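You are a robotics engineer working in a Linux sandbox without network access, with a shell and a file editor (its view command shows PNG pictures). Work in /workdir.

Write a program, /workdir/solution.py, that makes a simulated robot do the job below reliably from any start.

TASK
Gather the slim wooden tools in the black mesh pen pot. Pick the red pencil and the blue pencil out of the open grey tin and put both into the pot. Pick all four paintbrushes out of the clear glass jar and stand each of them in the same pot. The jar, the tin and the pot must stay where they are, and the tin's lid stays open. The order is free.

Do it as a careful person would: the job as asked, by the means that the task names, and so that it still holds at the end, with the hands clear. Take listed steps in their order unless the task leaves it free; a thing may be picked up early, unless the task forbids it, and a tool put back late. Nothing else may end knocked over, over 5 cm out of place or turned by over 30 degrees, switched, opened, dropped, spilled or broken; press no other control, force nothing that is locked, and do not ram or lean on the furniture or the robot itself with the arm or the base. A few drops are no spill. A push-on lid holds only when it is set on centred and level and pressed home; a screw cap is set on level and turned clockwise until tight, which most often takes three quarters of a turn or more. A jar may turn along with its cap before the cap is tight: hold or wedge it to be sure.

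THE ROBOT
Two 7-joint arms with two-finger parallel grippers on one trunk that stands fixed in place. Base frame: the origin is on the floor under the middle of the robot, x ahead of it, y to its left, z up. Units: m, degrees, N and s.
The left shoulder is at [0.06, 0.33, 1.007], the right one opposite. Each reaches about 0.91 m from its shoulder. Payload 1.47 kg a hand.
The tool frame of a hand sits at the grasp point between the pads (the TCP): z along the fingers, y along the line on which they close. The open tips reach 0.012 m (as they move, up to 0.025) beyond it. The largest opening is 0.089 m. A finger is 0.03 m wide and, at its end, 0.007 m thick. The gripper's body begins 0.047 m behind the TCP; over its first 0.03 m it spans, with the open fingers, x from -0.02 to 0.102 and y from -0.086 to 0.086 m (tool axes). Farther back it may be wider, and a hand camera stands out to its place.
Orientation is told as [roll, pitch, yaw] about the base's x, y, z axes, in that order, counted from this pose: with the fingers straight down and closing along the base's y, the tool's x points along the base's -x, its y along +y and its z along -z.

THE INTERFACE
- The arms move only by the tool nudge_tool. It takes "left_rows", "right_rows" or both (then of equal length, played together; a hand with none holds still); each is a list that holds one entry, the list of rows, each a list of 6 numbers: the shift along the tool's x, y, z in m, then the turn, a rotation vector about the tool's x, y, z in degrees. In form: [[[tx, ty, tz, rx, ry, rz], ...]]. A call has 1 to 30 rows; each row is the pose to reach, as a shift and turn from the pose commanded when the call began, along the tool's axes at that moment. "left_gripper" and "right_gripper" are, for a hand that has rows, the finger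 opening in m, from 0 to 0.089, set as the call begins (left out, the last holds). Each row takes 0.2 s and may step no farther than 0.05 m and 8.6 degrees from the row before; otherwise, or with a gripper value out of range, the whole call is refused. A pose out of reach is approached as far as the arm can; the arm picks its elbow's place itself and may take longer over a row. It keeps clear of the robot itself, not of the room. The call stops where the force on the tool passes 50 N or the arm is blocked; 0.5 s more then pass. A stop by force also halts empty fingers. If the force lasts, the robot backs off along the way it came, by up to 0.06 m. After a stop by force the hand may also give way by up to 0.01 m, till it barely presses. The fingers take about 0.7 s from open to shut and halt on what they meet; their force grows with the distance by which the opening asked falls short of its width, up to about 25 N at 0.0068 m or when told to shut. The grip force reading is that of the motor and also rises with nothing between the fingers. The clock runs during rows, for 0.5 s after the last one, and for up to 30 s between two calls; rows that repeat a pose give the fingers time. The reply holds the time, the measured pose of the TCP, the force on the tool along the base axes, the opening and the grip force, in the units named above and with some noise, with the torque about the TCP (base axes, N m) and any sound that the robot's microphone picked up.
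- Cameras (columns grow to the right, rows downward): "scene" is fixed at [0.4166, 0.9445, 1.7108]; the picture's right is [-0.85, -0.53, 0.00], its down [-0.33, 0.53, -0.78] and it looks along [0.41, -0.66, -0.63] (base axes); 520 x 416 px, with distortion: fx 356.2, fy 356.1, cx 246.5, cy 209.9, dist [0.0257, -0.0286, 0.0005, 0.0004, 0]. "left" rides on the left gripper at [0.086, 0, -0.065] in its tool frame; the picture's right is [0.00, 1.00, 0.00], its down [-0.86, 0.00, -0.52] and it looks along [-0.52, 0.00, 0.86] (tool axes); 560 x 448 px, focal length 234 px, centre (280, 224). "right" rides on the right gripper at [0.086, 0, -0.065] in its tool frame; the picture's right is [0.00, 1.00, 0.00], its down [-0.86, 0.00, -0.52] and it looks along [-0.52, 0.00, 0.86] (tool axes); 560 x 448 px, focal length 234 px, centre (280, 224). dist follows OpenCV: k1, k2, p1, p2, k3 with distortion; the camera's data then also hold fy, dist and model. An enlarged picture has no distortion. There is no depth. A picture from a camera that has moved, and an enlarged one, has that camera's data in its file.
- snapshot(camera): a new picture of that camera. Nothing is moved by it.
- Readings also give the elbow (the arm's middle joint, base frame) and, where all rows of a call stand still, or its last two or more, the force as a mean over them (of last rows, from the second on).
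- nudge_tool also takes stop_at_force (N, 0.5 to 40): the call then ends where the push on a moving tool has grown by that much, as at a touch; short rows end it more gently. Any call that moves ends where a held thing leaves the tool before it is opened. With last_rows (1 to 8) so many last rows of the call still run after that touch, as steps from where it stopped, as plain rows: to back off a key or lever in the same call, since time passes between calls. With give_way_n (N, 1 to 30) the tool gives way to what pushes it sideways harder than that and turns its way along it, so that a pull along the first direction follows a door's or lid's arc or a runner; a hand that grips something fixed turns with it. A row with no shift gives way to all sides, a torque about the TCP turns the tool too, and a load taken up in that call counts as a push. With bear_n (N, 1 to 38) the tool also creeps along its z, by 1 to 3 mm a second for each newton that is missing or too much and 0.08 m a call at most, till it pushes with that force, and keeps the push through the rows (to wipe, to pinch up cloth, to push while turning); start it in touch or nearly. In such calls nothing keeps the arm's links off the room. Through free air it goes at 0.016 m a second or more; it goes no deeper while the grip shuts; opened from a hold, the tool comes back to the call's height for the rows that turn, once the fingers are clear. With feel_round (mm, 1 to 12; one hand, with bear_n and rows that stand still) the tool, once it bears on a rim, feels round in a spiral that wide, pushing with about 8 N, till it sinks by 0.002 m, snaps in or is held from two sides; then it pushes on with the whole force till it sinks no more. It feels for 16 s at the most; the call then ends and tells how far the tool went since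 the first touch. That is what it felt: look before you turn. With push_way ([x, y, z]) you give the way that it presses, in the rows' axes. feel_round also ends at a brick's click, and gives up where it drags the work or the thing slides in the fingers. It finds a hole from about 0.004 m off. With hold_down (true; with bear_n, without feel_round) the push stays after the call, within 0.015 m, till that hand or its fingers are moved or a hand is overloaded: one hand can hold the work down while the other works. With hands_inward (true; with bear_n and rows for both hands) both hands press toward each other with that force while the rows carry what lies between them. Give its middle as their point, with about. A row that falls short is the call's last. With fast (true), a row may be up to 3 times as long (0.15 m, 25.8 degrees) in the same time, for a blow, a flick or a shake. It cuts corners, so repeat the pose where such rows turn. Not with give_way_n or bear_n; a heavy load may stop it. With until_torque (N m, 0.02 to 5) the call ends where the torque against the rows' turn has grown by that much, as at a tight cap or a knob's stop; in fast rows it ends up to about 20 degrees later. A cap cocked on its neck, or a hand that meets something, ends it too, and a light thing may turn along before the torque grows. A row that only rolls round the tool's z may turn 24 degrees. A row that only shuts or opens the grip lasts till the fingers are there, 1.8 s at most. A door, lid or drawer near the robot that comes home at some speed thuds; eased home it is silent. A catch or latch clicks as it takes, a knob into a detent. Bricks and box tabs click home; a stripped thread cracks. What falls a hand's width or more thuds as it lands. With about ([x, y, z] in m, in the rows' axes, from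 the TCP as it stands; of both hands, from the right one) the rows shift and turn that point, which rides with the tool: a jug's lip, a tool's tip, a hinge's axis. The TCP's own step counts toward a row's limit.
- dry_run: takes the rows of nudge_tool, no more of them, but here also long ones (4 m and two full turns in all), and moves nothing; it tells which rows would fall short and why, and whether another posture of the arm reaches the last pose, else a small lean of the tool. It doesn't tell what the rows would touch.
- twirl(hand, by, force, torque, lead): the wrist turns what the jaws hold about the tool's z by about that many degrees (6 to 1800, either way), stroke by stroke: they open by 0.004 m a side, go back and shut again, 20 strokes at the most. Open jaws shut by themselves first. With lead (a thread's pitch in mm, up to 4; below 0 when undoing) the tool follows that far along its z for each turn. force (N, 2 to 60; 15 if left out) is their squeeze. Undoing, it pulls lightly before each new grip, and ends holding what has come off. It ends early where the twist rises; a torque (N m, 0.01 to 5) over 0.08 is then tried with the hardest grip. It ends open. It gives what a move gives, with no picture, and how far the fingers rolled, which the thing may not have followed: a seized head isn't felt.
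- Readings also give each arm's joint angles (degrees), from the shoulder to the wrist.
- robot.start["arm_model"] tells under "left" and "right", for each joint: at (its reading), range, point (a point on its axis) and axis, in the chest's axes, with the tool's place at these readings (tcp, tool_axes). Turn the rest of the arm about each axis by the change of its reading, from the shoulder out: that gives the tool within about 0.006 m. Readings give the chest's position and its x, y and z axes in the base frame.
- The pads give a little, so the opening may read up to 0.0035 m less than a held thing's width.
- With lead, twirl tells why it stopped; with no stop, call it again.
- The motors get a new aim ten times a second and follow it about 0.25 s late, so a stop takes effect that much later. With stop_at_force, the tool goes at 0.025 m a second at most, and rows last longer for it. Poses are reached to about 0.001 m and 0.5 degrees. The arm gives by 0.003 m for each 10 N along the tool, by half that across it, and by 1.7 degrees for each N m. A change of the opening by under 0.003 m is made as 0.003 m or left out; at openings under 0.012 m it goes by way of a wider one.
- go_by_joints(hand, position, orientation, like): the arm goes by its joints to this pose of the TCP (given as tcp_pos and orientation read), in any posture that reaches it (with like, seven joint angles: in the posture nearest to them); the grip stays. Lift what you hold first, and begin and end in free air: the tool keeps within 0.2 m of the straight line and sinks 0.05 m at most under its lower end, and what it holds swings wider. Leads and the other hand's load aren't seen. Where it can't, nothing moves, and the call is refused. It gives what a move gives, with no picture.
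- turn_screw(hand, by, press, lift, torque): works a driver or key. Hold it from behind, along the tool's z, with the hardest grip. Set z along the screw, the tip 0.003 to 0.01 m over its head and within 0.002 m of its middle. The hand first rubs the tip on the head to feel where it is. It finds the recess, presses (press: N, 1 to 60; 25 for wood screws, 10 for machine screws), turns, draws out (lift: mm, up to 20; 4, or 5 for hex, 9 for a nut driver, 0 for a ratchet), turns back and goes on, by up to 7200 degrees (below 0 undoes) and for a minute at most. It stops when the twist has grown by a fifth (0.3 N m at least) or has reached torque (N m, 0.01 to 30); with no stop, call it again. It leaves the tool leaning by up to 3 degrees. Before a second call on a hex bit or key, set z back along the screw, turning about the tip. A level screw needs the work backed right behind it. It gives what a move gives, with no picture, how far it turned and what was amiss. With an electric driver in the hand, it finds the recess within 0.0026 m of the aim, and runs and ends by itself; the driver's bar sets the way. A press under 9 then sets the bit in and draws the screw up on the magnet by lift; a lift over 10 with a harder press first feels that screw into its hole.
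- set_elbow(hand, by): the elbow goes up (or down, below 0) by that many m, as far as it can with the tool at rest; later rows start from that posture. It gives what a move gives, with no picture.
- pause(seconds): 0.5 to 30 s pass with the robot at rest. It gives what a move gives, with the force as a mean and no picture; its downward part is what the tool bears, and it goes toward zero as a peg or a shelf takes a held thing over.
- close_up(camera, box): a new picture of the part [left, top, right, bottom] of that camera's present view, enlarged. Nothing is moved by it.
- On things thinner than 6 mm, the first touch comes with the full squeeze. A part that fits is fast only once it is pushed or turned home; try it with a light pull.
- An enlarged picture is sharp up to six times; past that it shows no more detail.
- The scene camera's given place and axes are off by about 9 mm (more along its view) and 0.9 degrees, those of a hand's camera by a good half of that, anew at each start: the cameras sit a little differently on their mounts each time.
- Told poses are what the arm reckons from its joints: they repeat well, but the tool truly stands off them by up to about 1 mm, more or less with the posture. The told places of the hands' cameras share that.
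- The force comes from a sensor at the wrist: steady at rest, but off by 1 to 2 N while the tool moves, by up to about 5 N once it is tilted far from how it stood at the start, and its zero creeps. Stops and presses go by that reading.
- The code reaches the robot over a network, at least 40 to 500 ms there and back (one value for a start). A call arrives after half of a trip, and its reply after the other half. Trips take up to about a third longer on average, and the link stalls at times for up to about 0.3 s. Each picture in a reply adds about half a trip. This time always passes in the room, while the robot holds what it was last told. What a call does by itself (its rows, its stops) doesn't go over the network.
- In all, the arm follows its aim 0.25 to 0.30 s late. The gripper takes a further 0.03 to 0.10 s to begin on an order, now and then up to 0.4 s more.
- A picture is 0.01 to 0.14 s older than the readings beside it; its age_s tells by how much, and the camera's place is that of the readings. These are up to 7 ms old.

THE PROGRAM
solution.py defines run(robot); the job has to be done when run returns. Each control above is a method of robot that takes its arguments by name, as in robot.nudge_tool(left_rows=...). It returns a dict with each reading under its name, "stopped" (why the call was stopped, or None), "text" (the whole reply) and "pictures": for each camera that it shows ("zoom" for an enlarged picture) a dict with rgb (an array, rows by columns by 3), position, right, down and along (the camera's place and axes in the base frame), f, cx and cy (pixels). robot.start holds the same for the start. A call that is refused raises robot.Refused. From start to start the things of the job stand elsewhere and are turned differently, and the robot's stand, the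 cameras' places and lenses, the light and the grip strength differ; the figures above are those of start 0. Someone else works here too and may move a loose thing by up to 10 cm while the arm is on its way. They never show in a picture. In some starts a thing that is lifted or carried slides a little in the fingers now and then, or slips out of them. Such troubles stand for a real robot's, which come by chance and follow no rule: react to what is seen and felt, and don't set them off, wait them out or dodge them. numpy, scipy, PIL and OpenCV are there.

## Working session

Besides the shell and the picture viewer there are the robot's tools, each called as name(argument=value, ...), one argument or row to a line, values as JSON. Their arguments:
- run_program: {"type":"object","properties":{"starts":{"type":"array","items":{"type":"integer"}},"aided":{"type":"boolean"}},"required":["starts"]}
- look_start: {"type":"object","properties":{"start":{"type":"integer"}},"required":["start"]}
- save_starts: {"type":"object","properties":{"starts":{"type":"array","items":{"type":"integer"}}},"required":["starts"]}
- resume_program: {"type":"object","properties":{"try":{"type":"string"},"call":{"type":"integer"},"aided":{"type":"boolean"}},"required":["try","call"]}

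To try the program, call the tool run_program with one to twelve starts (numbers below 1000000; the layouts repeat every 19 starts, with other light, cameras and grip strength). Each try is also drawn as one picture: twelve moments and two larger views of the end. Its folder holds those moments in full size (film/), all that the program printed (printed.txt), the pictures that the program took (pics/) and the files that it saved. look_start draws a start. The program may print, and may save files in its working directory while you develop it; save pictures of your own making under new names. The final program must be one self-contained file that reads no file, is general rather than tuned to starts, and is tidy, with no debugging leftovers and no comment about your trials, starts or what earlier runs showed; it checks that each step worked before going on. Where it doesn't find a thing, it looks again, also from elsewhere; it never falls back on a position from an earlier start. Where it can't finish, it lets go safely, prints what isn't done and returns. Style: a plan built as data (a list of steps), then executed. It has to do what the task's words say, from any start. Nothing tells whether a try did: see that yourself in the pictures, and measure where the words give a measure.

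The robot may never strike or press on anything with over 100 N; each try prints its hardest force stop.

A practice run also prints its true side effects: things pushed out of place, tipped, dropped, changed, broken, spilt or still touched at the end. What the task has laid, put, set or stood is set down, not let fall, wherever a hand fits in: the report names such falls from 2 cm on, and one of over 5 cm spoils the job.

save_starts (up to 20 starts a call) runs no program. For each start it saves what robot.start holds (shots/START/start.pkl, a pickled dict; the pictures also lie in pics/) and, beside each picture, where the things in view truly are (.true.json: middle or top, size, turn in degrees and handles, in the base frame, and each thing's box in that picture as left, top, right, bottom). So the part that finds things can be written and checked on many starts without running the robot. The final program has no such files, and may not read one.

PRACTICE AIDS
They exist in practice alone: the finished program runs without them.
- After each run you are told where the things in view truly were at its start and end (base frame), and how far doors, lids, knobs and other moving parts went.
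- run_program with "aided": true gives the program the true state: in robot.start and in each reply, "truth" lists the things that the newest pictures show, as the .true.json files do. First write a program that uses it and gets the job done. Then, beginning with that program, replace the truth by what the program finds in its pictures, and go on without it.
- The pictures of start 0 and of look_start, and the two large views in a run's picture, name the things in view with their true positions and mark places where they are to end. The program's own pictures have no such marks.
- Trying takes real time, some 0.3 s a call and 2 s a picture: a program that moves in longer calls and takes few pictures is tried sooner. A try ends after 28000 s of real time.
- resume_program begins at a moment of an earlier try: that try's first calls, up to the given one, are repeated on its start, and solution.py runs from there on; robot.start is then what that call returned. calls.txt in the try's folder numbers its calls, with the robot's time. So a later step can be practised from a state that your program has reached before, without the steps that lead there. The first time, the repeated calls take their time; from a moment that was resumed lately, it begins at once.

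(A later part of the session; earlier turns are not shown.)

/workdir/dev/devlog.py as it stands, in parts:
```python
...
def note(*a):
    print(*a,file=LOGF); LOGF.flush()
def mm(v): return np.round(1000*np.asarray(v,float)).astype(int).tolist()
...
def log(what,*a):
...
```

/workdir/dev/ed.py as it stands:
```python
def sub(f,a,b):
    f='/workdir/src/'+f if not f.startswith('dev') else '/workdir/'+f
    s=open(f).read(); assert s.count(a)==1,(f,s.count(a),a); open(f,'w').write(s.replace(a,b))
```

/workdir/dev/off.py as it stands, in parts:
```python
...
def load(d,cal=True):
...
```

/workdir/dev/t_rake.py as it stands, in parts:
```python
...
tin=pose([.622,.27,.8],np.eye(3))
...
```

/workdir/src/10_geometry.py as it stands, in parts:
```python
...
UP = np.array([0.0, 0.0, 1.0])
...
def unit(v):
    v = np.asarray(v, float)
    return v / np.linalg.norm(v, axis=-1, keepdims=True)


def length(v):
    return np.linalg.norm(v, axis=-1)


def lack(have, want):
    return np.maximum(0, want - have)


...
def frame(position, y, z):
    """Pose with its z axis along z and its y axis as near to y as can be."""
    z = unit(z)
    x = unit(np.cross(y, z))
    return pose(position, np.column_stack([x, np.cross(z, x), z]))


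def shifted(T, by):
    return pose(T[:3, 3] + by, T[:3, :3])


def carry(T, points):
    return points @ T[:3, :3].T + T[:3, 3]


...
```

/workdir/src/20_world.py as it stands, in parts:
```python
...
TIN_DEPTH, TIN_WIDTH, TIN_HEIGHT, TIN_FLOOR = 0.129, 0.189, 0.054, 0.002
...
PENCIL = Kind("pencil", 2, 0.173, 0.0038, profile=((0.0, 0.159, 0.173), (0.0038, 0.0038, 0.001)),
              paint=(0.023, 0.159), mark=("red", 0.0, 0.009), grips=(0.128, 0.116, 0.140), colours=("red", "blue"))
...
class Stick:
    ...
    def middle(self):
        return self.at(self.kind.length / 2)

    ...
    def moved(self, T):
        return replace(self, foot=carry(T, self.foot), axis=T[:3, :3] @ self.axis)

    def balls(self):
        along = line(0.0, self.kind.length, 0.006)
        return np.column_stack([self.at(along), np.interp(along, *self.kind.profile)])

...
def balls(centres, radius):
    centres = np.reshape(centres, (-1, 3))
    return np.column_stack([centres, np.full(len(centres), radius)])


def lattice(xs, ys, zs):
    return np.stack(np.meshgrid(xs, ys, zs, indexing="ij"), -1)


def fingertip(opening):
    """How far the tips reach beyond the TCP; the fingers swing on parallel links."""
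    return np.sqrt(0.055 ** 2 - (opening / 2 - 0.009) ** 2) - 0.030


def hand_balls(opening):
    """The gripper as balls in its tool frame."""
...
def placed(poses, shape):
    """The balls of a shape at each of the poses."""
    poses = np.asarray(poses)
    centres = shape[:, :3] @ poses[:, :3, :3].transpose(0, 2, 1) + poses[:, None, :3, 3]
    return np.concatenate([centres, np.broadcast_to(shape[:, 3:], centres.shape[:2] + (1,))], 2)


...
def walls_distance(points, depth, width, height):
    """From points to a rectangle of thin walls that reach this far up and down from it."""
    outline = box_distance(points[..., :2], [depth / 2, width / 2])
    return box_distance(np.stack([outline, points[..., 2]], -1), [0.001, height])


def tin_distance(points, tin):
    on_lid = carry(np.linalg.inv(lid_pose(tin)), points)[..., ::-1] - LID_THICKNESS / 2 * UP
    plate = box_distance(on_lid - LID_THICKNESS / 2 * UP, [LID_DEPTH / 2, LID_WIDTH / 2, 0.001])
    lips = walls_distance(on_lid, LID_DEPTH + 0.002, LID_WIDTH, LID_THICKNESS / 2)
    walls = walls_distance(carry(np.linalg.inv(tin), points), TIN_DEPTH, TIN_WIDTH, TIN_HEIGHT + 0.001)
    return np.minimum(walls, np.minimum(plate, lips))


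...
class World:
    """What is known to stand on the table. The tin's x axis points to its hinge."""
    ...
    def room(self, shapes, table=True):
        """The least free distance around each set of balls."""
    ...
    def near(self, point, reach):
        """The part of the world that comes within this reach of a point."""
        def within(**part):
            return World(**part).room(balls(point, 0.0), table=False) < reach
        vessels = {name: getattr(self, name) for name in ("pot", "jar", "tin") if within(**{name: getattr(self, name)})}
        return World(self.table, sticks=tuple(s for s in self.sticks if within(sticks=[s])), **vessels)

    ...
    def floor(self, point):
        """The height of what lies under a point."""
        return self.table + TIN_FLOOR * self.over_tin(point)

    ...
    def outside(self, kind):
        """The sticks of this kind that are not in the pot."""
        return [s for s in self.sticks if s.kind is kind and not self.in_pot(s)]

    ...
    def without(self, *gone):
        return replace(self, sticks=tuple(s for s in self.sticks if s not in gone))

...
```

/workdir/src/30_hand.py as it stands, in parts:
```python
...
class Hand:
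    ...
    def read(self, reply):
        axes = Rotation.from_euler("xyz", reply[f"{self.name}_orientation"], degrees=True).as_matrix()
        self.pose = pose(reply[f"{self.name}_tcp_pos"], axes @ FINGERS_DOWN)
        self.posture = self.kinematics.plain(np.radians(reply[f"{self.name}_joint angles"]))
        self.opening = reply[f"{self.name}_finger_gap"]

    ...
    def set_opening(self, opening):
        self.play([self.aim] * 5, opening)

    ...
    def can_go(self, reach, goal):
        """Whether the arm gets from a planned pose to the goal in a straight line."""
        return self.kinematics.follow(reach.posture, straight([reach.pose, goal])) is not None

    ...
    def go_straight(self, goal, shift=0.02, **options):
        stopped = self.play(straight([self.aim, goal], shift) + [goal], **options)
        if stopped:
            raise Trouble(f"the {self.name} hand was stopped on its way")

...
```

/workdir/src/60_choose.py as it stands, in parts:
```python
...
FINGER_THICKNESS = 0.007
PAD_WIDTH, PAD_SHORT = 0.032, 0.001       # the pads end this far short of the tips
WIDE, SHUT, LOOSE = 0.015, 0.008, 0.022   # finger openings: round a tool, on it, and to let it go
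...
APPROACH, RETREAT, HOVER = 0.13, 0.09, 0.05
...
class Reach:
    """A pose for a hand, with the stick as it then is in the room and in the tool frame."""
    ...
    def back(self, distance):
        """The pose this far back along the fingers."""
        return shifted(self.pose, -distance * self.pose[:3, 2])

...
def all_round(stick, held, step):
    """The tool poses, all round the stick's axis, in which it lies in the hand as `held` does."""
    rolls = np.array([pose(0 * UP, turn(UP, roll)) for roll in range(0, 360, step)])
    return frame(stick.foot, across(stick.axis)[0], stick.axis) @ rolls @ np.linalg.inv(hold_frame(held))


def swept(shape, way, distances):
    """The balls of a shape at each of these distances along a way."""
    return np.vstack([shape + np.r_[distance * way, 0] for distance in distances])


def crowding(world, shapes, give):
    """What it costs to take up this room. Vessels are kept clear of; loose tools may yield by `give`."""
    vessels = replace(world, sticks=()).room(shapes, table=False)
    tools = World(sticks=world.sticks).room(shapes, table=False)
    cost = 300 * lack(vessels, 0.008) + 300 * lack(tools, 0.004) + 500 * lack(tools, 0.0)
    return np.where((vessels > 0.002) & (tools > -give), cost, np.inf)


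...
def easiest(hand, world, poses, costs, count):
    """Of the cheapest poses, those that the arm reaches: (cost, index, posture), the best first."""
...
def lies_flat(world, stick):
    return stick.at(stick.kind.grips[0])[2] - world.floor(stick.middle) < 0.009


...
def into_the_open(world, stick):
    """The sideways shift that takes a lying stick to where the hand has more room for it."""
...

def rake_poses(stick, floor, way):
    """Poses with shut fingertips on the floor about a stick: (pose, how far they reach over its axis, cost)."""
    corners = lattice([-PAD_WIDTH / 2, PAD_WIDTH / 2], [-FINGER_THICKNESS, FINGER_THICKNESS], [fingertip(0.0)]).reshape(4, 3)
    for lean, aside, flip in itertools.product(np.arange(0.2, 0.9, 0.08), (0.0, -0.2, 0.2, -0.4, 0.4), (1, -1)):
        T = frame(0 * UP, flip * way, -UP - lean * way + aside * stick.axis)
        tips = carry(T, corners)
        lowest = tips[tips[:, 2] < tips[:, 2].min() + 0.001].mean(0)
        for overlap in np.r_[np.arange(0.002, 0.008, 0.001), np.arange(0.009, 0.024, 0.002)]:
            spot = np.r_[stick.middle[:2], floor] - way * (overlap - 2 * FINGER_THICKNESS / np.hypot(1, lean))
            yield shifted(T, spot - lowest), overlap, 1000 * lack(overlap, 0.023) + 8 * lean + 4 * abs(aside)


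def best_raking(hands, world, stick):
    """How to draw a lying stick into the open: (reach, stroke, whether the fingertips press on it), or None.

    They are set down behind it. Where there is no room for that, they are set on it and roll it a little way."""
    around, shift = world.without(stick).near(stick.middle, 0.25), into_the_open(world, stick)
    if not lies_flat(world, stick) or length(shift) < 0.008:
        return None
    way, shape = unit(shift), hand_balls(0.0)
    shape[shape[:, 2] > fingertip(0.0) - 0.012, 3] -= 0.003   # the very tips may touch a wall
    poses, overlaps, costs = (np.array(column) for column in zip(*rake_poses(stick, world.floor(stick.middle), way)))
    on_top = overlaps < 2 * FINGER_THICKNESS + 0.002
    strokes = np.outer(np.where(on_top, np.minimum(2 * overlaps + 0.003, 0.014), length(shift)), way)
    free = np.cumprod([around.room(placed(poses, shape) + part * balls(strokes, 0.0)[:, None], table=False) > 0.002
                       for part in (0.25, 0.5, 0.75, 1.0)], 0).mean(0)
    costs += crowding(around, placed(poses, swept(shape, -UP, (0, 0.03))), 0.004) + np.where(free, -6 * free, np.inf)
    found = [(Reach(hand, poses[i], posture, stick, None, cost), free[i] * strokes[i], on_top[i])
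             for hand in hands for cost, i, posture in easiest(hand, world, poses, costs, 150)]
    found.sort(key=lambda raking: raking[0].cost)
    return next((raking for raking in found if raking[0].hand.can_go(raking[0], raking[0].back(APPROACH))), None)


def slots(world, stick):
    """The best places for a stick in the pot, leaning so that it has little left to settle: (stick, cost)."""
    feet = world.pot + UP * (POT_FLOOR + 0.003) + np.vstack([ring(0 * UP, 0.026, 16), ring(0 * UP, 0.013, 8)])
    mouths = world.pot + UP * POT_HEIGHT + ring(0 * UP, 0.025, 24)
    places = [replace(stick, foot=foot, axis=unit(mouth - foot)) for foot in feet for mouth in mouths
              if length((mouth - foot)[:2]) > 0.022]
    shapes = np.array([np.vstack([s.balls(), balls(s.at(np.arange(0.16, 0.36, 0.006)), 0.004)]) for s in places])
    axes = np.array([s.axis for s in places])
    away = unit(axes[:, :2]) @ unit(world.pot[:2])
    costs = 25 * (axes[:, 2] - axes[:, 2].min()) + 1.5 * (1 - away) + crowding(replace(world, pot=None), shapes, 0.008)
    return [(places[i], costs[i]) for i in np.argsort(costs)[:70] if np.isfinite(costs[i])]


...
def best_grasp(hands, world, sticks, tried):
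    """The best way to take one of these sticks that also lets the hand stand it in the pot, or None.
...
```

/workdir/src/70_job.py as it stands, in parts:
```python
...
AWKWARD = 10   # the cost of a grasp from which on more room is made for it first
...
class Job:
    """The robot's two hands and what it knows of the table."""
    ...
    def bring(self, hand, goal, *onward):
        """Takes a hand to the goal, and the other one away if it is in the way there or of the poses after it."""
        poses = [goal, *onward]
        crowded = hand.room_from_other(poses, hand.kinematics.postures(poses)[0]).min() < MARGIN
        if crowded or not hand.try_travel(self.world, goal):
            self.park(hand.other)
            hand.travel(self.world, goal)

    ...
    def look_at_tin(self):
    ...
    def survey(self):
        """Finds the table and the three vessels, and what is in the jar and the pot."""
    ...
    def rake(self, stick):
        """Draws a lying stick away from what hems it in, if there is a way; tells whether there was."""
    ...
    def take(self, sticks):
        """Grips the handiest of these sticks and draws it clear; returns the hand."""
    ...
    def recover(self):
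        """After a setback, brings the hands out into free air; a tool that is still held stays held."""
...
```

```bash
cd /workdir; cat dev/x_rake.py dev/t_rake.py dev/build.sh dev/xbuild.sh dev/ed.py dev/sum.sh dev/lg.sh; cat dev/devlog.py dev/devtail.py; ls runs
```

```text
def push(job,hand,P,u0,z):
        job.park(hand.other); hand.travel(job.world,P(-0.02,0.22)); hand.set_opening(0.0)
        hand.go_straight(P(u0,0.006),stop_at_force=5); hand.touch(P(u0,-0.008)); h=hand.pose[2,3]-z+0.001
        hand.play(straight([hand.aim,P(u0,h),P(-0.039,h)],0.003),stop_at_force=2); hand.aim=hand.pose
        hand.play(straight([hand.aim,P(-0.03,h),P(-0.03,0.15)]))
def _run(robot):
    global V; V=2.5
    job=Job(robot); log('step','x',job); job.survey()
    for _ in range(6):
        try: job.gather(PENCIL,1); break
        except Trouble as t: note('TROUBLE',t); job.recover()
    job.setbacks=0
    hand=job.hands[0]
    for V in (2.5,1.5,5):
      try:
        job.look_at_tin(); s=job.world.outside(PENCIL)[0]
        tin=job.world.tin; c=tin[:3,3]; z=job.world.floor(c)+0.025+0.002; u0=s.middle[0]-c[0]+0.024
        P=lambda u,h:pointing([c[0]+u,c[1],z+h],0,0,150)
        if u0>-0.025: push(job,hand,P,u0,z)
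        for i in range(4):
            job.look_at_tin()
            s=job.world.outside(PENCIL)[0]
            if s.middle[0]-c[0]>-0.036 or not job.rake(s): break
      except Trouble as t: note('TROUBLE',t); hand.play(straight([hand.aim,shifted(hand.aim,0.1*UP)]))
    job.look_at_tin()
exec(open('/workdir/dev/rl.py').read())
exec(open('/workdir/dev/t_g.py').read().split("if __name__")[0].split('\n',1)[1])
import time
hands=mkhands(18)
tin=pose([.622,.27,.8],np.eye(3))
def pen(u,c='red'): return Stick(PENCIL,c,np.array([.622+u,.3565,.8058]),np.array([0,-1.,0]))
for us in ([.027],[.035],[.042],[.05],[.055],[.061],[-.034],[-.04],[-.05],[-.055],[-.061],[-.034,-.044],[-.034,-.05],[.03,-.034],[0,-.009]):
    sticks=tuple(pen(u) for u in us)
    w=World(.8,np.array([.671,.062,.8]),np.array([.625,-.21,.8]),tin,sticks)
    s=sticks[0]; g=grasps(hands,w,s); t0=time.time(); r=best_raking(hands,w,s)
    out='%s grasp %s shift %s'%(us,g and round(g[0].cost,1),mm(into_the_open(w,s))[0])
    if r:
        r,sh,top=r; out+=' top'*int(top); T=r.pose; edge=min((carry(T,np.array([j*.016,k*.007,fingertip(0)])) for k in (1,-1) for j in (1,-1)),key=lambda p:p[2]); out+=' to %d z%s'%(mm(sh)[0],T[:3,2].round(2))
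        out+=' rake %s c=%.1f tilt %.0f edge-stick %s q %s %.1fs'%(r.hand.name,r.cost,angle_between(T[:3,2],-UP),mm(edge-s.middle),np.degrees(r.posture).round().tolist(),time.time()-t0)
    print(out)
#!/bin/bash
# dev build (with logging) or "final" build
cd /workdir
join(){ for f in "$@"; do cat $f; printf '\n\n'; done; }
if [ "$1" = final ]; then
  join src/*.py | grep -vE '^\s*log\(' | python3 -c "
import sys,re
s=sys.stdin.read(); s=re.sub(r'\n{4,}','\n\n\n',s); print(s.rstrip())" > solution.py
else
  join src/00_head.py dev/devlog.py $(ls src/*.py | tail -n +2) dev/devtail.py > solution.py
fi
python3 -m py_compile solution.py && wc -l solution.py
#!/bin/bash
cd /workdir; dev/build.sh; python3 - "$1" <<'P'
import sys
s=open('/workdir/solution.py').read()
s=s.replace("def run(robot):\n    try: _run",open(sys.argv[1]).read()+"def run(robot):\n    try: _run")
open('/workdir/solution.py','w').write(s)
P
python3 -m py_compile solution.py
def sub(f,a,b):
    f='/workdir/src/'+f if not f.startswith('dev') else '/workdir/'+f
    s=open(f).read(); assert s.count(a)==1,(f,s.count(a),a); open(f,'w').write(s.replace(a,b))
#!/bin/bash
# summary of runs: troubles and durations
for d in "$@"; do echo "## $d $(tail -1 $d/log.txt)"; grep -nE 'TROUBLE|^== |left the tool' $d/log.txt | awk '/== /{s=$0;next}{if(s)print s; s=""; print}' | dev/lg.sh | cut -c1-170; done
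#!/bin/bash
# compact log
sed -e 's/the commanded pose.*//; s/the force on the tool changed by as much as was asked/FORCE/; s/pot\[[0-9, -]*804\] //' "$@" | cut -c1-260
import pickle, time, atexit
LOGF=open('log.txt','w'); T0=time.time(); META={'pics':[],'events':[]}; TRUTH={}; CTX={'step':''}
def note(*a):
    print(*a,file=LOGF); LOGF.flush()
def mm(v): return np.round(1000*np.asarray(v,float)).astype(int).tolist()
def sdesc(s): return '%s %.2f foot%s mid%s lean %.0f to %.0f'%(s.name,s.score,mm(s.foot),mm(s.middle),angle_between(s.axis,UP),azimuth_of(s.axis))
def hdesc(h):
    grip=-h.foot[0]/h.axis[0]; return 'grip %.1f slant %.1f way %d depth %.1f'%(1000*grip,-np.degrees(np.arcsin(h.axis[2])),np.sign(h.axis[0]),1000*(fingertip(0.008)-h.at(grip)[2]))
def rdesc(g):
    z=g.pose[:3,2]
    return '%s c=%.1f at %s head %.0f down %.0f q=%s | %s | %s'%(g.hand.name,g.cost,mm(g.pose[:3,3]),azimuth_of(z),-np.degrees(np.arcsin(z[2])),np.degrees(g.posture).round().astype(int).tolist(),hdesc(g.held),sdesc(g.stick))
def truth():
    t=TRUTH.get('now')
    if t: note('      truth',' '.join('%s%s%s'%(x['name'].split()[-1],mm(x.get('centre',x.get('top'))),x.get('tilt','')) for x in t if x['name'] in('pencil','art brush','pen pot','brush jar','cash tin')))
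def plain(s): return (s.kind.name,s.colour,s.foot,s.axis,s.score)
def save():
    pickle.dump(META,open('meta.pkl','wb'))
def log(what,*a):
    if what=='play':
        hand,reply,goal=a
        m=step_between(goal,hand.pose)
        extra=' '.join(l for l in reply['text'].split('\n') if 'sound' in l.lower() or 'hear' in l.lower())
        note('    play',hand.name[0],'t=%.1f'%reply['time_s'],mm(reply[hand.name+'_tcp_pos']),'miss %.1f %.1f'%(1000*length(m[:3]),length(m[3:])),'gap',hand.opening,'F',reply[hand.name+'_wrist_force'],np.round(reply[hand.name+'_joint angles']).astype(int).tolist(),reply['stopped'] or '',extra)
    elif what=='picture':
        p=a[0]; h=p.hand
        if not getattr(h.robot,'_wrapped',False):
            pass
        META['pics'].append(dict(hand=h.name,told=p.told,f=p.f,centre=p.centre,robot=p.robot.astype(np.float32),range=p.range,tool=h.pose,opening=h.opening,step=CTX['step'],truth=TRUTH.get('now')))
    elif what=='step':
        CTX['step']=a[0]; note('== %s (real %.0f s, pic %d)'%(a[0],time.time()-T0,len(META['pics']))); CTX['job']=a[1]
    elif what=='survey':
        table,pot,ps,jar,js,tin,ts=a
        note('  survey table %.4f pot %s %.2f bunch %s %.3f tin %s %.2f'%(table,mm(pot),ps,mm(jar),js,None if tin is None else mm(tin[:3,3]),ts))
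        META['table']=table; META['hands']={h.name:(h.mount_error,h.cast) for h in CTX['job'].hands}
    elif what=='vessel':
        note('  vessel',a[0].__name__,mm(a[1]),'%.2f'%a[2],'pic',len(META['pics']))
    elif what=='sticks':
        for s in a[1]: note('  seen in',a[0],sdesc(s))
        truth()
        w=CTX['job'].world
        META['events'].append(dict(what=a[0],pic=len(META['pics']),n=CTX.get('n'),found=[plain(s) for s in a[1]],known=[plain(s) for s in w.sticks],pot=w.pot,jar=w.jar,tin=w.tin)); save()
    elif what in('grasp','placing'):
        note(' ',what,rdesc(a[0]),'(real %.0f)'%(time.time()-T0))
    elif what=='raking': note('  raking',a[0].hand.name,'%.1f'%a[0].cost,mm(a[0].pose[:3,3]),np.degrees(a[0].posture).round().tolist())
    elif what=='aim':
        note('  aim %.2f side %.1f along %.1f'%(a[0].score,1000*a[1],1000*a[2]),'pic',len(META['pics']))
    elif what=='load':
        hand,held,base,c=a
        note('  load',hdesc(held),'|',sdesc(held.moved(hand.pose)),'| pot',mm(base),'%.2f'%c,'pic',len(META['pics'])); truth()
        w=CTX['job'].world
        META['events'].append(dict(what='load',pic=len(META['pics']),hand=hand.name,pose=hand.pose,opening=hand.opening,before=plain(hand.held),found=[plain(held)],known=[plain(s) for s in w.sticks],pot=base,jar=w.jar,tin=w.tin)); save()
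    elif what=='noroute':
        hand,w,goal=a
        META['events'].append(dict(what='noroute',pic=len(META['pics']),hand=hand.name,goal=goal,known=[plain(s) for s in w.sticks],pot=w.pot,jar=w.jar,tin=w.tin,table=w.table,
            hands={h.name:(h.aim,h.posture,h.opening,h.held and plain(h.held)) for h in (hand,hand.other)})); save()
    elif what=='looked': CTX['n']=len(a[0])
    elif what in('calibration','fit'): pass
    else: note(' ',what,*a)
class Spy:
    def __init__(s,r): s._r=r; s.start=r.start; s.Refused=r.Refused
    def __getattr__(s,n):
        f=getattr(s._r,n)
        def g(**k):
            out=f(**k)
            if out.get('pictures') and 'truth' in out: TRUTH['now']=out['truth']
            if n in('nudge_tool','set_elbow'):
                odd=[l for l in out['text'].split('\n') if not l.startswith(('time_s','left','right','chest','stopped','truth'))]
                if n=='set_elbow': note('    ELBOW',round(k['by'],3))
                if odd: note('    TEXT',' / '.join(odd)[:300])
            return out
        return g
_run=run
def run(robot):
    try: _run(Spy(robot))
    finally:
        save(); note('end real %.0f s'%(time.time()-T0))
002_start0
003_start0
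004_start0
005_start1
005_start10
005_start13
005_start14
005_start2
005_start3
005_start4
005_start5
005_start6
005_start7
005_start8
005_start9
006_start5
007_start1
007_start5
008_start1
008_start4
009_start0
009_start1
009_start10
009_start5
010_start0
010_start1
011_start10
011_start13
011_start5
011_start9
012_start10
012_start13
012_start5
012_start9
013_start11
013_start12
013_start15
013_start16
013_start17
013_start5
014_start19
014_start21
014_start22
014_start23
014_start25
014_start26
014_start27
014_start28
014_start29
014_start32
014_start33
014_start37
015_start21
015_start23
015_start28
015_start37
016_start21
017_start21
018_start21
019_start21
```

```bash
cd /workdir; for r in 017 018; do echo "#### $r"; grep -nE 'seen in tin|stroke|raking|TROUBLE|truth|FORCE|force' runs/${r}_start21/log.txt | dev/lg.sh | cut -c1-200 | tail -32; done; python3 dev/t_rake.py 2>&1 | cut -c1-220
```

```text
#### 017
27:      truth brush[631, -180, 926]84 brush[642, -174, 926]87 brush[647, -157, 926]90 brush[640, -146, 924]95 pencil[622, 320, 806]0 pencil[588, 320, 806]0 jar[625, -160, 875]0 tin[622, 320, 829]0 po
36:      truth brush[631, -180, 926]84 brush[642, -174, 926]87 brush[647, -157, 926]90 brush[640, -146, 924]95 pencil[622, 320, 806]0 pencil[588, 320, 806]0 jar[625, -160, 875]0 pot[664, 21, 849]0 tin
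41:  seen in tin blue pencil 0.92 foot[622, 407, 805] mid[622, 321, 805] lean 90 to -90
42:  seen in tin red pencil 0.90 foot[589, 407, 805] mid[588, 321, 805] lean 90 to -90
43:      truth brush[631, -180, 926]84 brush[642, -174, 926]87 brush[647, -157, 926]90 brush[640, -146, 924]95 pencil[622, 320, 806]0 pencil[588, 320, 806]0 tin[622, 320, 829]0 jar[625, -160, 875]0 po
50:    play l t=147.8 [622, 279, 828] miss 6.5 0.0 gap 0.0145 F [-0.1, 0.1, 0.7] [17, 28, -14, 104, 8, 49, -90] stopped in row 10 (left hand): FORCE; 
#### 018
259:  seen in tin red pencil 0.99 foot[557, 408, 805] mid[557, 322, 805] lean 90 to -90
260:      truth brush[631, -180, 926]84 brush[642, -174, 926]87 brush[647, -157, 926]90 brush[640, -146, 924]95 pencil[679, 27, 875]54 pencil[558, 321, 806]144 tin[619, 320, 829]0 jar[625, -160, 875]0
261:  raking left 36.5 [575, 322, 826] [7.0, 37.0, -8.0, 87.0, 5.0, 80.0, 88.0]
268:    play l t=741.7 [575, 322, 826] miss 5.1 0.2 gap 0.0 F [0.4, 0.3, 1.2] [-12, 38, 17, 87, -9, 80, 97] stopped in row 3 (left hand): FORCE; 
280:  seen in tin red pencil 0.99 foot[556, 408, 805] mid[557, 321, 805] lean 90 to -90
281:      truth brush[631, -180, 926]84 brush[642, -174, 926]87 brush[647, -157, 926]90 brush[640, -146, 924]95 pencil[679, 27, 875]54 pencil[557, 321, 806]144 tin[619, 320, 829]0 jar[625, -160, 875]0
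282:  raking left 36.5 [574, 321, 826] [7.0, 37.0, -8.0, 88.0, 5.0, 80.0, 88.0]
288:    play l t=798.1 [574, 320, 826] miss 2.0 0.2 gap 0.0 F [-0.4, -0.1, 0.9] [-17, 39, 24, 87, -13, 81, 100] stopped in row 20 (left hand): FORCE; 
300:  seen in tin red pencil 0.99 foot[556, 408, 805] mid[556, 322, 805] lean 90 to -90
301:      truth brush[631, -180, 926]84 brush[642, -174, 926]87 brush[647, -157, 926]90 brush[640, -146, 924]95 pencil[679, 27, 875]54 pencil[557, 321, 806]144 tin[619, 320, 829]0 jar[625, -160, 875]0
305:  seen in tin red pencil 1.00 foot[556, 408, 805] mid[556, 321, 805] lean 90 to -90
306:      truth brush[631, -180, 926]84 brush[642, -174, 926]87 brush[647, -157, 926]90 brush[640, -146, 924]95 pencil[679, 27, 875]54 pencil[557, 321, 806]144 tin[619, 320, 829]0 jar[625, -160, 875]0
307:  raking left 36.6 [574, 321, 826] [7.0, 37.0, -8.0, 88.0, 5.0, 80.0, 88.0]
313:    play l t=862.7 [574, 322, 826] miss 1.8 0.2 gap 0.0 F [0.5, -0.2, 0.6] [-14, 38, 20, 88, -10, 80, 98] stopped in row 19 (left hand): FORCE; 
325:  seen in tin red pencil 0.99 foot[556, 408, 805] mid[556, 322, 805] lean 90 to -90
326:      truth brush[631, -180, 926]84 brush[642, -174, 926]87 brush[647, -157, 926]90 brush[640, -146, 924]95 pencil[679, 27, 875]54 pencil[556, 321, 806]144 tin[618, 320, 829]0 jar[625, -160, 875]0
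327:  raking left 36.5 [573, 322, 826] [7.0, 37.0, -8.0, 88.0, 5.0, 80.0, 88.0]
333:    play l t=917.6 [573, 323, 826] miss 1.8 0.1 gap 0.0 F [0.5, 0.1, 0.4] [-15, 38, 20, 88, -11, 80, 98] stopped in row 20 (left hand): FORCE; 
345:  seen in tin red pencil 0.97 foot[555, 409, 805] mid[555, 323, 805] lean 90 to -90
346:      truth brush[631, -180, 926]84 brush[642, -174, 926]87 brush[647, -157, 926]90 brush[640, -146, 924]95 pencil[679, 27, 875]54 pencil[555, 321, 806]144 tin[617, 320, 829]0 jar[625, -160, 875]0
347:  raking left 36.4 [572, 323, 826] [7.0, 36.0, -8.0, 88.0, 5.0, 80.0, 87.0]
353:    play l t=972.4 [573, 322, 826] miss 1.9 0.3 gap 0.0 F [0.3, 0.0, 0.8] [-16, 38, 22, 87, -12, 81, 98] stopped in row 20 (left hand): FORCE; 
365:  seen in tin red pencil 0.99 foot[554, 409, 805] mid[554, 322, 805] lean 90 to -90
366:      truth brush[631, -180, 926]84 brush[642, -174, 926]87 brush[647, -157, 926]90 brush[640, -146, 924]95 pencil[679, 27, 875]54 pencil[555, 322, 806]144 tin[617, 320, 829]0 jar[625, -160, 875]0
367:  raking left 36.5 [572, 322, 826] [7.0, 36.0, -8.0, 88.0, 5.0, 79.0, 88.0]
373:    play l t=1026.0 [571, 322, 827] miss 1.8 0.3 gap 0.0 F [-0.1, 0.1, 1.0] [-17, 38, 23, 88, -12, 80, 100] stopped in row 20 (left hand): FORCE; 
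385:  seen in tin red pencil 0.99 foot[553, 409, 805] mid[554, 322, 805] lean 90 to -90
386:      truth brush[631, -180, 926]84 brush[642, -174, 926]87 brush[647, -157, 926]90 brush[640, -146, 924]95 pencil[679, 27, 875]54 pencil[554, 321, 806]144 tin[616, 320, 829]0 jar[625, -160, 875]0
387:  raking left 36.5 [571, 322, 826] [7.0, 36.0, -8.0, 89.0, 5.0, 79.0, 88.0]
393:    play l t=1081.5 [570, 322, 826] miss 1.7 0.1 gap 0.0 F [0.7, -0.2, 0.5] [-15, 38, 21, 88, -11, 80, 98] stopped in row 20 (left hand): FORCE; 
405:  seen in tin red pencil 0.99 foot[553, 408, 805] mid[553, 322, 805] lean 90 to -90
406:      truth brush[631, -180, 926]84 brush[642, -174, 926]87 brush[647, -157, 926]90 brush[640, -146, 924]95 pencil[679, 27, 875]54 pencil[553, 321, 806]144 tin[615, 320, 829]0 jar[625, -160, 875]0
[0.027] grasp [] shift -24 to -24 z[ 0.34 -0.   -0.94] rake left c=-0.7 tilt 20 edge-stick [10, -16, -4] q [2.0, 25.0, 3.0, 116.0, -10.0, 20.0, -76.0] 0.9s
[0.035] grasp [] shift -32 to -32 z[ 0.4   0.18 -0.9 ] rake left c=1.4 tilt 26 edge-stick [10, 0, -4] q [13.0, 25.0, -7.0, 115.0, -31.0, 20.0, -58.0] 0.9s
[0.042] grasp [] shift -40 to -30 z[ 0.45  0.17 -0.87] rake left c=8.5 tilt 29 edge-stick [7, 0, -4] q [15.0, 25.0, -11.0, 117.0, -36.0, 14.0, -53.0] 0.9s
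[0.05] grasp [] shift -48 top to -14 z[ 0.45  0.17 -0.87] rake left c=15.0 tilt 29 edge-stick [-1, 0, -4] q [15.0, 25.0, -11.0, 117.0, -36.0, 14.0, -53.0] 0.9s
[0.055] grasp [] shift -52 top to -14 z[ 0.61  0.29 -0.73] rake right c=19.4 tilt 43 edge-stick [-2, 0, -4] q [50.0, 75.0, -8.0, 38.0, -19.0, 29.0, -18.0] 1.0s
[0.061] grasp [] shift -58 top to -9 z[ 0.61  0.29 -0.73] rake right c=25.4 tilt 43 edge-stick [-8, 0, -4] q [50.0, 75.0, -8.0, 38.0, -19.0, 29.0, -18.0] 0.9s
[-0.034] grasp 6.7 shift 32 to 32 z[-0.27  0.   -0.96] rake left c=-1.9 tilt 16 edge-stick [-10, -16, -4] q [3.0, 31.0, 3.0, 97.0, -0.0, 68.0, -84.0] 0.8s
[-0.04] grasp 10.9 shift 38 to 38 z[-0.27  0.   -0.96] rake left c=2.7 tilt 16 edge-stick [-6, -16, -4] q [3.0, 31.0, 3.0, 97.0, 0.0, 68.0, -84.0] 0.9s
[-0.05] grasp [] shift 48 top to 14 z[-0.4   0.   -0.92] rake left c=12.0 tilt 24 edge-stick [2, -16, -4] q [3.0, 38.0, 4.0, 86.0, 0.0, 80.0, -84.0] 0.9s
[-0.055] grasp [] shift 52 top to 14 z[-0.4   0.   -0.92] rake left c=17.0 tilt 24 edge-stick [7, -16, -4] q [3.0, 38.0, 4.0, 86.0, 0.0, 80.0, -84.0] 1.0s
[-0.061] grasp [] shift 58
[-0.034, -0.044] grasp 18.6 shift 32 to 16 z[-0.33  0.18 -0.92] rake left c=8.5 tilt 22 edge-stick [-4, 0, -4] q [8.0, 36.0, 1.0, 87.0, -9.0, 78.0, -76.0] 1.0s
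[-0.034, -0.05] grasp 9.1 shift 32 to 24 z[-0.33  0.18 -0.92] rake left c=1.9 tilt 22 edge-stick [-10, 0, -4] q [8.0, 35.0, 1.0, 89.0, -9.0, 77.0, -76.0] 1.0s
[0.03, -0.034] grasp [] shift -28 to -28 z[ 0.4   0.18 -0.9 ] rake left c=0.0 tilt 26 edge-stick [10, 0, -4] q [13.0, 25.0, -7.0, 117.0, -31.0, 19.0, -58.0] 0.9s
[0, -0.009] grasp [] shift 12
```

```bash
cd /workdir; python3 - <<'P'
import json,glob
for f in sorted(glob.glob('shots/0/pics/*scene*.true.json'))+sorted(glob.glob('shots/0/*scene*.true.json')):
    for x in json.load(open(f)) if isinstance(json.load(open(f)),list) else json.load(open(f)).get('things',[]):
        print({k:v for k,v in x.items() if k!='box'})
P
cat dev/rl.py; sed -n 1,30p dev/t_g.py
```

```text
{'name': 'art brush', 'centre': [0.681, -0.28, 0.926], 'size': [0.225, 0.009, 0.01], 'yaw': -72.0, 'tilt': 84, 'foot_top_z': [0.814, 1.039]}
{'name': 'pen pot', 'top': [0.579, -0.202, 0.804], 'size': [0.055, 0.055], 'yaw': 10.0}
{'name': 'display stand', 'centre': [1.288, 0.561, 0.935], 'size': [0.25, 0.125, 0.27], 'yaw': 101.0, 'tilt': 0, 'foot_top_z': [0.8, 1.07]}
{'name': 'art brush', 'centre': [0.692, -0.274, 0.926], 'size': [0.225, 0.009, 0.01], 'yaw': -40.0, 'tilt': 87, 'foot_top_z': [0.814, 1.039]}
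{'name': 'art brush', 'centre': [0.697, -0.257, 0.926], 'size': [0.225, 0.009, 0.01], 'yaw': 7.0, 'tilt': 90, 'foot_top_z': [0.814, 1.039]}
{'name': 'art brush', 'centre': [0.69, -0.247, 0.924], 'size': [0.225, 0.009, 0.01], 'yaw': 4.0, 'tilt': 95, 'foot_top_z': [0.813, 1.036]}
{'name': 'pencil', 'centre': [0.672, 0.22, 0.806], 'size': [0.172, 0.008, 0.008], 'yaw': -90.0, 'tilt': 0, 'foot_top_z': [0.802, 0.81]}
{'name': 'pencil', 'centre': [0.638, 0.22, 0.806], 'size': [0.172, 0.008, 0.008], 'yaw': -90.0, 'tilt': 0, 'foot_top_z': [0.802, 0.81]}
{'name': 'pen pot', 'centre': [0.579, -0.202, 0.849], 'size': [0.08, 0.08, 0.098], 'yaw': 10.0, 'tilt': 0, 'foot_top_z': [0.8, 0.898]}
{'name': 'brush jar', 'centre': [0.675, -0.26, 0.875], 'size': [0.064, 0.062, 0.15], 'yaw': -90.0, 'tilt': 0, 'foot_top_z': [0.8, 0.95]}
# loader for dev runs with meta.pkl
exec(open('/workdir/dev/off.py').read())
from PIL import Image
KINDS={'pencil':PENCIL,'brush':BRUSH}
def st(t): return Stick(KINDS[t[0]],*t[1:])
mm=lambda v:np.round(1000*np.asarray(v,float)).astype(int).tolist()
def sdesc(s): return '%s %.2f foot%s mid%s lean %.0f to %.0f'%(s.name,s.score,mm(s.foot),mm(s.middle),angle_between(s.axis,UP),azimuth_of(s.axis))
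class Run:
    def __init__(s,d):
        s.d=d; s.meta=pickle.load(open(d+'/meta.pkl','rb')); s.events=s.meta['events']; s.table=s.meta['table']
        s.files=[f for f in sorted(glob.glob(d+'/pics/*.png'),key=lambda f:int(os.path.basename(f).split('_')[0])) if not os.path.basename(f).startswith('000_')]
        s.hands={}
        for n,(m,c) in s.meta['hands'].items():
            h=FH(n); h.mount_error=m; h.cast=c; s.hands[n]=h
    def pic(s,i):
        p=dict(s.meta['pics'][i]); p['rgb']=np.array(Image.open(s.files[i]).convert('RGB')); p['tag']=p['step']
        P=mkpic(p,s.hands); P.robot=P.robot.astype(float); P.truth=p['truth']; return P
    def pics(s,a,b): return [s.pic(i) for i in range(a,b)]
def truths(p,name): return [np.array(t['centre']) for t in (p.truth or []) if t['name']==name and 'centre' in t]
exec(open('/workdir/dev/off.py').read())
mm=lambda v:np.round(1000*np.asarray(v)).astype(int).tolist()
def layout(k):
    out={}
    for f in glob.glob(f'/workdir/shots/{k}/pics/*.true.json'):
        d=json.load(open(f)); d=d if isinstance(d,list) else d.get('things',d)
        for t in d: out.setdefault(t['name'],set()).add(tuple(t.get('centre',t.get('top'))[:2]))
    pot=min(out['pen pot']) if 'pen pot' in out else (0.607,0.13)
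    if 'cash tin' in out: tin=np.array(min(out['cash tin']))
    elif 'pencil' in out: tin=np.array(max(out['pencil']))
    elif 'brush jar' in out: tin=np.array(min(out['brush jar']))-[.003,-.48]
    else: tin=np.array(min(out['art brush']))-[.006,-.02]-[.003,-.48]
    tin=np.r_[np.round((tin-[.022,.02])/.05)*.05+[.022,.02],.8]; jar=tin+[.003,-.48,0]
    st=[Stick(PENCIL,'blue',tin+[0,.0865,.006],np.array([0,-1.,0])),Stick(PENCIL,'red',tin+[-.034,.0865,.006],np.array([0,-1.,0]))]
    for c,a,b in [('red',(4,-12,13),(8,-24,178)),('black',(13,-5,14),(20,-17,179)),('blue',(13,5,14),(25,3,178)),('red',(-7,9,13),(24,15,175))]:
        st.append(Stick(BRUSH,c,jar+np.array(a)/1000,unit(np.subtract(b,a))))
    return World(.8,np.r_[pot,.8],jar,pose(tin,np.eye(3)),tuple(st))
def mkhands(k):
    r=types.SimpleNamespace(start=pickle.load(open(f'/workdir/shots/{k}/start.pkl','rb')))
    L,R=Hand(r,'left'),Hand(r,'right'); L.other,R.other=R,L
    return L,R
def desc(g):
    z=g.pose[:3,2]
    return '%s c=%.1f head %.0f down %.0f q=%s'%(g.hand.name[0],g.cost,azimuth_of(z),-np.degrees(np.arcsin(z[2])),np.degrees(g.posture).round().astype(int).tolist())
def hdesc(h):
    grip=-h.foot[0]/h.axis[0]; return 'grip %.0f slant %.0f way %d depth %.0f'%(1000*grip,-np.degrees(np.arcsin(h.axis[2])),np.sign(h.axis[0]),1000*(fingertip(SHUT)-h.at(grip)[2]))
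if __name__=='__main__':
  for k in map(int,sys.argv[1:]):
    w=layout(k); hands=mkhands(k); print('layout',k,'pot',w.pot,'tin',w.tin[:2,3])
    for n in range(6):
```

```bash
cd /workdir; cat > /tmp/e1.py <<'P'
exec(open('/workdir/dev/ed.py').read())
s=open('/workdir/src/60_choose.py').read()
a=s.index('def rake_poses'); b=s.index('def slots')
new='''def rake_poses(stick, floor, way):
    """Poses with shut fingertips behind a lying stick or on it: (pose, how far they can roll it, cost)."""
    corners = lattice([-PAD_WIDTH / 2, PAD_WIDTH / 2], [-FINGER_THICKNESS, FINGER_THICKNESS], [fingertip(0.0)]).reshape(4, 3)
    radius, spot = stick.kind.radius, np.r_[stick.middle[:2], floor]
    for lean, aside, closing in itertools.product(np.arange(0, 40, 4), (0.0, -0.2, 0.2, -0.4, 0.4), (way, -way, stick.axis, -stick.axis)):
        sin, cos = np.sin(np.radians(lean)), np.cos(np.radians(lean))
        T = frame(0 * UP, closing, aside * stick.axis - cos * UP - sin * way)
        tips = carry(T, corners)
        tips = tips[np.argsort(tips[:, 2] - 1e-6 * tips @ way)]
        rear, span = (tips @ way).min(), np.ptp(tips @ way)
        for overlap in np.r_[np.arange(0.002, 0.008, 0.001), np.arange(0.009, 0.024, 0.002)]:
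            behind = overlap > span + 0.002
            rise = 0.0 if behind else radius + (radius - sin * (span - overlap)) / cos
            roll = 0.0 if behind else min(overlap + radius * sin, rise / max(sin, 0.01) - 0.002)
            if behind or roll > 0.002:
                shift = spot + rise * UP - tips[0] + way * (tips[0] @ way - rear - overlap)
                gain = 0.004 + overlap if behind else roll
                yield shifted(T, shift), roll, 1000 * lack(gain, 0.027) + 0.15 * lean + 6 * abs(aside)


def best_raking(hands, world, stick):
    """How to draw a lying stick into the open: (reach, stroke, whether the fingertips press on it), or None.

    They are set down behind it. Where there is no room for that, they are set on it and roll it."""
    around, shift = world.without(stick).near(stick.middle, 0.25), into_the_open(world, stick)
    if not lies_flat(world, stick) or length(shift) < 0.008:
        return None
    way, shape = unit(shift), hand_balls(0.0)
    shape[shape[:, 2] > fingertip(0.0) - 0.012, 3] -= 0.002   # the very tips may touch a wall
    poses, rolls, costs = (np.array(column) for column in zip(*rake_poses(stick, world.floor(stick.middle), way)))
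    strokes = np.outer(np.where(rolls > 0, 2 * np.minimum(rolls, length(shift)), length(shift)), way)
    free = np.cumprod([around.room(placed(poses, shape) + part * balls(strokes, 0.0)[:, None], table=False) > 0.002
                       for part in (0.25, 0.5, 0.75, 1.0)], 0).mean(0)
    costs += crowding(around, placed(poses, swept(shape, -UP, (0, 0.03))), 0.001) + np.where(free, -6 * free, np.inf)
    found = [(Reach(hand, poses[i], posture, stick, None, cost), free[i] * strokes[i], rolls[i] > 0)
             for hand in hands for cost, i, posture in easiest(hand, world, poses, costs, 150)]
    found.sort(key=lambda raking: raking[0].cost)
    return next((raking for raking in found if raking[0].hand.can_go(raking[0], raking[0].back(APPROACH))), None)


'''
open('/workdir/src/60_choose.py','w').write(s[:a]+new+s[b:])
sub('20_world.py',"walls = walls_distance(carry(np.linalg.inv(tin), points), TIN_DEPTH, TIN_WIDTH, TIN_HEIGHT + 0.001)","walls = walls_distance(carry(np.linalg.inv(tin), points), TIN_DEPTH + 0.003, TIN_WIDTH + 0.003, TIN_HEIGHT + 0.001)")
P
python3 /tmp/e1.py; dev/build.sh; sed -i 's/z%s.%(mm(sh)\[0\],T\[:3,2\].round(2))/z%s y%s'"'"'%(mm(sh)[0],T[:3,2].round(2),T[:3,1].round(1))/' dev/t_rake.py; sed -i 's/\[0,-.009\])/[0,-.009],[-.053,-.061],[.053,.061])/' dev/t_rake.py; python3 dev/t_rake.py 2>&1 | cut -c1-220
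```

```text
1883 solution.py
[0.027] grasp [] shift -22 to -22 z[ 0.34 -0.   -0.94] y[-0.9 -0.  -0.3] rake left c=-0.7 tilt 20 edge-stick [10, -32, -4] q [4.0, 25.0, 3.0, 116.0, -11.0, 20.0, -74.0] 1.6s
[0.035] grasp [] shift -30 to -30 z[ 0.41 -0.   -0.91] y[-0.9 -0.  -0.4] rake left c=1.6 tilt 24 edge-stick [10, -32, -4] q [5.0, 25.0, 2.0, 118.0, -15.0, 14.0, -70.0] 1.6s
[0.042] grasp [] shift -38 to -28 z[ 0.46  0.2  -0.87] y[-0.9  0.1 -0.4] rake left c=6.9 tilt 30 edge-stick [9, 0, -4] q [16.0, 26.0, -12.0, 117.0, -39.0, 15.0, -50.0] 1.3s
[0.05] grasp [] shift -46 top to -30 z[ 0.46  0.2  -0.87] y[-0.9  0.1 -0.4] rake left c=15.4 tilt 30 edge-stick [1, 0, 5] q [16.0, 25.0, -11.0, 117.0, -38.0, 16.0, -51.0] 1.4s
[0.055] grasp [] shift -50 top to -14 z[ 0.2   0.2  -0.96] y[-0.   1.   0.2] rake left c=21.1 tilt 16 edge-stick [-25, 0, -2] q [5.0, 29.0, 4.0, 104.0, -24.0, 39.0, -153.0] 1.5s
[0.061] grasp [] shift -56 top to -7 z[ 0.46  0.2  -0.87] y[-0.9  0.1 -0.4] rake left c=26.9 tilt 30 edge-stick [-10, 0, -1] q [16.0, 25.0, -12.0, 117.0, -39.0, 15.0, -51.0] 1.4s
[-0.034] grasp 6.1 shift 30 to 30 z[-0.28  0.   -0.96] y[-1.   0.   0.3] rake left c=-2.3 tilt 16 edge-stick [-10, -32, -4] q [4.0, 32.0, 4.0, 95.0, 0.0, 69.0, -82.0] 1.5s
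[-0.04] grasp 10.6 shift 36 to 36 z[-0.28  0.   -0.96] y[-1.   0.   0.3] rake left c=2.3 tilt 16 edge-stick [-6, -32, -4] q [4.0, 31.0, 4.0, 96.0, 0.0, 69.0, -82.0] 1.4s
[-0.05] grasp [] shift 46 top to 31 z[-0.14  0.2  -0.97] y[0.  1.  0.2] rake left c=12.9 tilt 14 edge-stick [17, 0, 1] q [5.0, 26.0, 6.0, 104.0, -14.0, 61.0, -162.0] 1.4s
[-0.055] grasp [] shift 50 top to 14 z[ 0.  0. -1.] y[ 0. -1.  0.] rake left c=15.6 tilt 0 edge-stick [25, 0, 4] q [8.0, 19.0, -3.0, 116.0, 1.0, 45.0, 5.0] 1.6s
[-0.061] grasp [] shift 56 top to 7 z[-0.07  0.   -1.  ] y[ 0. -1. -0.] rake left c=20.2 tilt 4 edge-stick [29, 0, 2] q [8.0, 21.0, -2.0, 111.0, 2.0, 51.0, 5.0] 1.5s
[-0.034, -0.044] grasp 18.2 shift 30 top to 46 z[-0.    0.2  -0.98] y[0.  1.  0.2] rake left c=2.1 tilt 11 edge-stick [-23, 0, 4] q [6.0, 21.0, 4.0, 112.0, -17.0, 50.0, -159.0] 1.6s
[-0.034, -0.05] grasp 8.8 shift 30 top to 46 z[-0.    0.2  -0.98] y[0.  1.  0.2] rake left c=2.1 tilt 11 edge-stick [-23, 0, 4] q [6.0, 21.0, 4.0, 112.0, -17.0, 50.0, -159.0] 1.4s
[0.03, -0.034] grasp [] shift -26 to -26 z[ 0.34 -0.   -0.94] y[-0.9 -0.  -0.3] rake left c=0.1 tilt 20 edge-stick [10, -32, -4] q [4.0, 25.0, 3.0, 115.0, -11.0, 20.0, -74.0] 1.6s
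[0, -0.009] grasp [] shift 12 top to 24 z[-0.    0.2  -0.98] y[0.  1.  0.2] rake left c=2.3 tilt 11 edge-stick [-23, 0, 4] q [5.0, 27.0, 5.0, 104.0, -17.0, 53.0, -160.0] 1.8s
[-0.053, -0.061] grasp [] shift 48 top to 14 z[ 0.  0. -1.] y[ 0. -1.  0.] rake left c=15.2 tilt 0 edge-stick [25, 0, 4] q [8.0, 19.0, -3.0, 115.0, 1.0, 45.0, 5.0] 1.7s
[0.053, 0.061] grasp [] shift -48 top to -22 z[ 0.46  0.2  -0.87] y[-0.9  0.1 -0.4] rake left c=19.2 tilt 30 edge-stick [-3, 0, 2] q [16.0, 25.0, -11.0, 117.0, -39.0, 16.0, -51.0] 1.5s
```

```bash
cd /workdir; cat > /tmp/e1.py <<'P'
exec(open('/workdir/dev/ed.py').read())
sub('60_choose.py',"""        tips = tips[np.argsort(tips[:, 2] - 1e-6 * tips @ way)]
        rear, span = (tips @ way).min(), np.ptp(tips @ way)
""","""        low, rear, span = tips[:, 2].min(), (tips @ way).min(), np.ptp(tips @ way)
        along = tips[tips[:, 2] < low + 0.001].mean(0) @ stick.axis
""")
sub('60_choose.py',"shift = spot + rise * UP - tips[0] + way * (tips[0] @ way - rear - overlap)","shift = spot + (rise - low) * UP - (rear + overlap) * way - along * stick.axis")
sub('60_choose.py',"""    costs += crowding(around, placed(poses, swept(shape, -UP, (0, 0.03))), 0.001) + np.where(free, -6 * free, np.inf)
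""","""    alone = World(sticks=around.sticks).room(placed(poses, hand_balls(0.0)), table=False) > 0.0015
    costs += crowding(around, placed(poses, swept(shape, -UP, (0, 0.03))), 0.0) + np.where(free * alone, -6 * free, np.inf)
""")
P
python3 /tmp/e1.py; dev/build.sh; python3 dev/t_rake.py 2>&1 | cut -c1-220 | tail -8
cat > dev/x_rake.py <<'P'
def drop(job,stick,u):
    w=job.world; c=w.tin[:3,3]
    hand=job.take([stick]); held=hand.held; now=held.moved(hand.pose)
    axis=np.sign(now.axis@w.tin[:3,1])*w.tin[:3,1]
    for h in (0.012,0.016,0.022,0.03,0.04):
        tgt=replace(held,foot=c+u*w.tin[:3,0]+UP*(0.002+h)-axis*0.0865,axis=axis)
        poses=all_round(tgt,held,3); poses=poses[poses[:,2,2]<-0.5]
        room=job.world.room(placed(poses,swept(hand_balls(WIDE),-UP,(0,0.03))))
        costs=np.where(room>0.002,-5*poses[:,2,2]*-1,np.inf)
        if np.isfinite(costs).any():
            e=easiest(hand,job.world,poses,costs,100)
            if e: break
    T=poses[e[0][1]]; note('DROP',u,h,T[:3,2].round(2))
    job.bring(hand,shifted(T,-0.1*T[:3,2]),T); hand.go_straight(T,0.01,stop_at_force=5); hand.set_opening(WIDE); hand.held=None
    hand.go_straight(shifted(T,-0.12*T[:3,2]),0.015)
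def _run(robot):
    global V
    k=int(abs(robot.start['left_tcp_pos'][0])*1e4)
    job=Job(robot); log('step','x',job); job.survey()
    chance=np.random.default_rng(k)
    for colour,u in (('blue',0.056),('red',-0.056),('blue',0.04),('red',-0.048)):
      V=[1.5,2.5,4][chance.integers(3)]; log('step','%s %s V=%s'%(colour,u,V),job)
      dropped=False
      for i in range(9):
        try:
            job.look_at_tin(); s=next(s for s in job.world.outside(PENCIL) if s.colour==colour)
            g=best_grasp(job.hands,job.world,[s],[])
            note('U',mm(s.middle[0]-job.world.tin[0,3]),'grasp',g and round(g.cost,1))
            if g is None or g.cost>AWKWARD:
                if not job.rake(s): note('NO RAKING'); break
            elif dropped: break
            else: drop(job,s,u); dropped=True
        except (Trouble,StopIteration) as t:
            note('TROUBLE',t); job.recover()
P
dev/xbuild.sh dev/x_rake.py
```

```text
1884 solution.py
[-0.055] grasp [] shift 50 top to 14 z[ 0.  0. -1.] y[ 0. -1.  0.] rake left c=15.6 tilt 0 edge-stick [25, -7, 4] q [9.0, 19.0, -2.0, 116.0, 1.0, 45.0, 6.0] 1.6s
[-0.061] grasp [] shift 56 top to 7 z[-0.07  0.   -1.  ] y[ 0. -1. -0.] rake left c=20.2 tilt 4 edge-stick [29, -7, 2] q [9.0, 22.0, -2.0, 111.0, 2.0, 51.0, 5.0] 1.6s
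[-0.034, -0.044] grasp 18.2 shift 30 top to 47 z[-0.07  0.2  -0.98] y[0.  1.  0.2] rake left c=2.6 tilt 12 edge-stick [9, 0, 3] q [6.0, 24.0, 5.0, 107.0, -15.0, 56.0, -161.0] 1.7s
[-0.034, -0.05] grasp 8.8 shift 30 top to 47 z[-0.07  0.2  -0.98] y[0.  1.  0.2] rake left c=2.5 tilt 12 edge-stick [9, 0, 3] q [6.0, 24.0, 5.0, 107.0, -15.0, 56.0, -161.0] 1.7s
[0.03, -0.034] grasp [] shift -26 to -26 z[ 0.34 -0.   -0.94] y[-0.9 -0.  -0.3] rake left c=0.2 tilt 20 edge-stick [10, -16, -4] q [2.0, 25.0, 3.0, 116.0, -10.0, 20.0, -76.0] 1.8s
[0, -0.009] grasp [] shift 12 top to 12 z[-0.06  0.37 -0.93] y[0.  0.9 0.4] rake left c=6.0 tilt 22 edge-stick [9, 0, 3] q [11.0, 32.0, 3.0, 95.0, -24.0, 64.0, -154.0] 1.8s
[-0.053, -0.061] grasp [] shift 48 top to 12 z[ 0.  0. -1.] y[ 0. -1.  0.] rake left c=15.8 tilt 0 edge-stick [26, -7, 4] q [9.0, 20.0, -2.0, 115.0, 1.0, 46.0, 6.0] 1.5s
[0.053, 0.061] grasp [] shift -48 top to -22 z[ 0.46  0.2  -0.87] y[-0.9  0.1 -0.4] rake left c=19.2 tilt 30 edge-stick [-3, 0, 2] q [16.0, 25.0, -11.0, 117.0, -39.0, 16.0, -51.0] 1.6s
1884 solution.py
```

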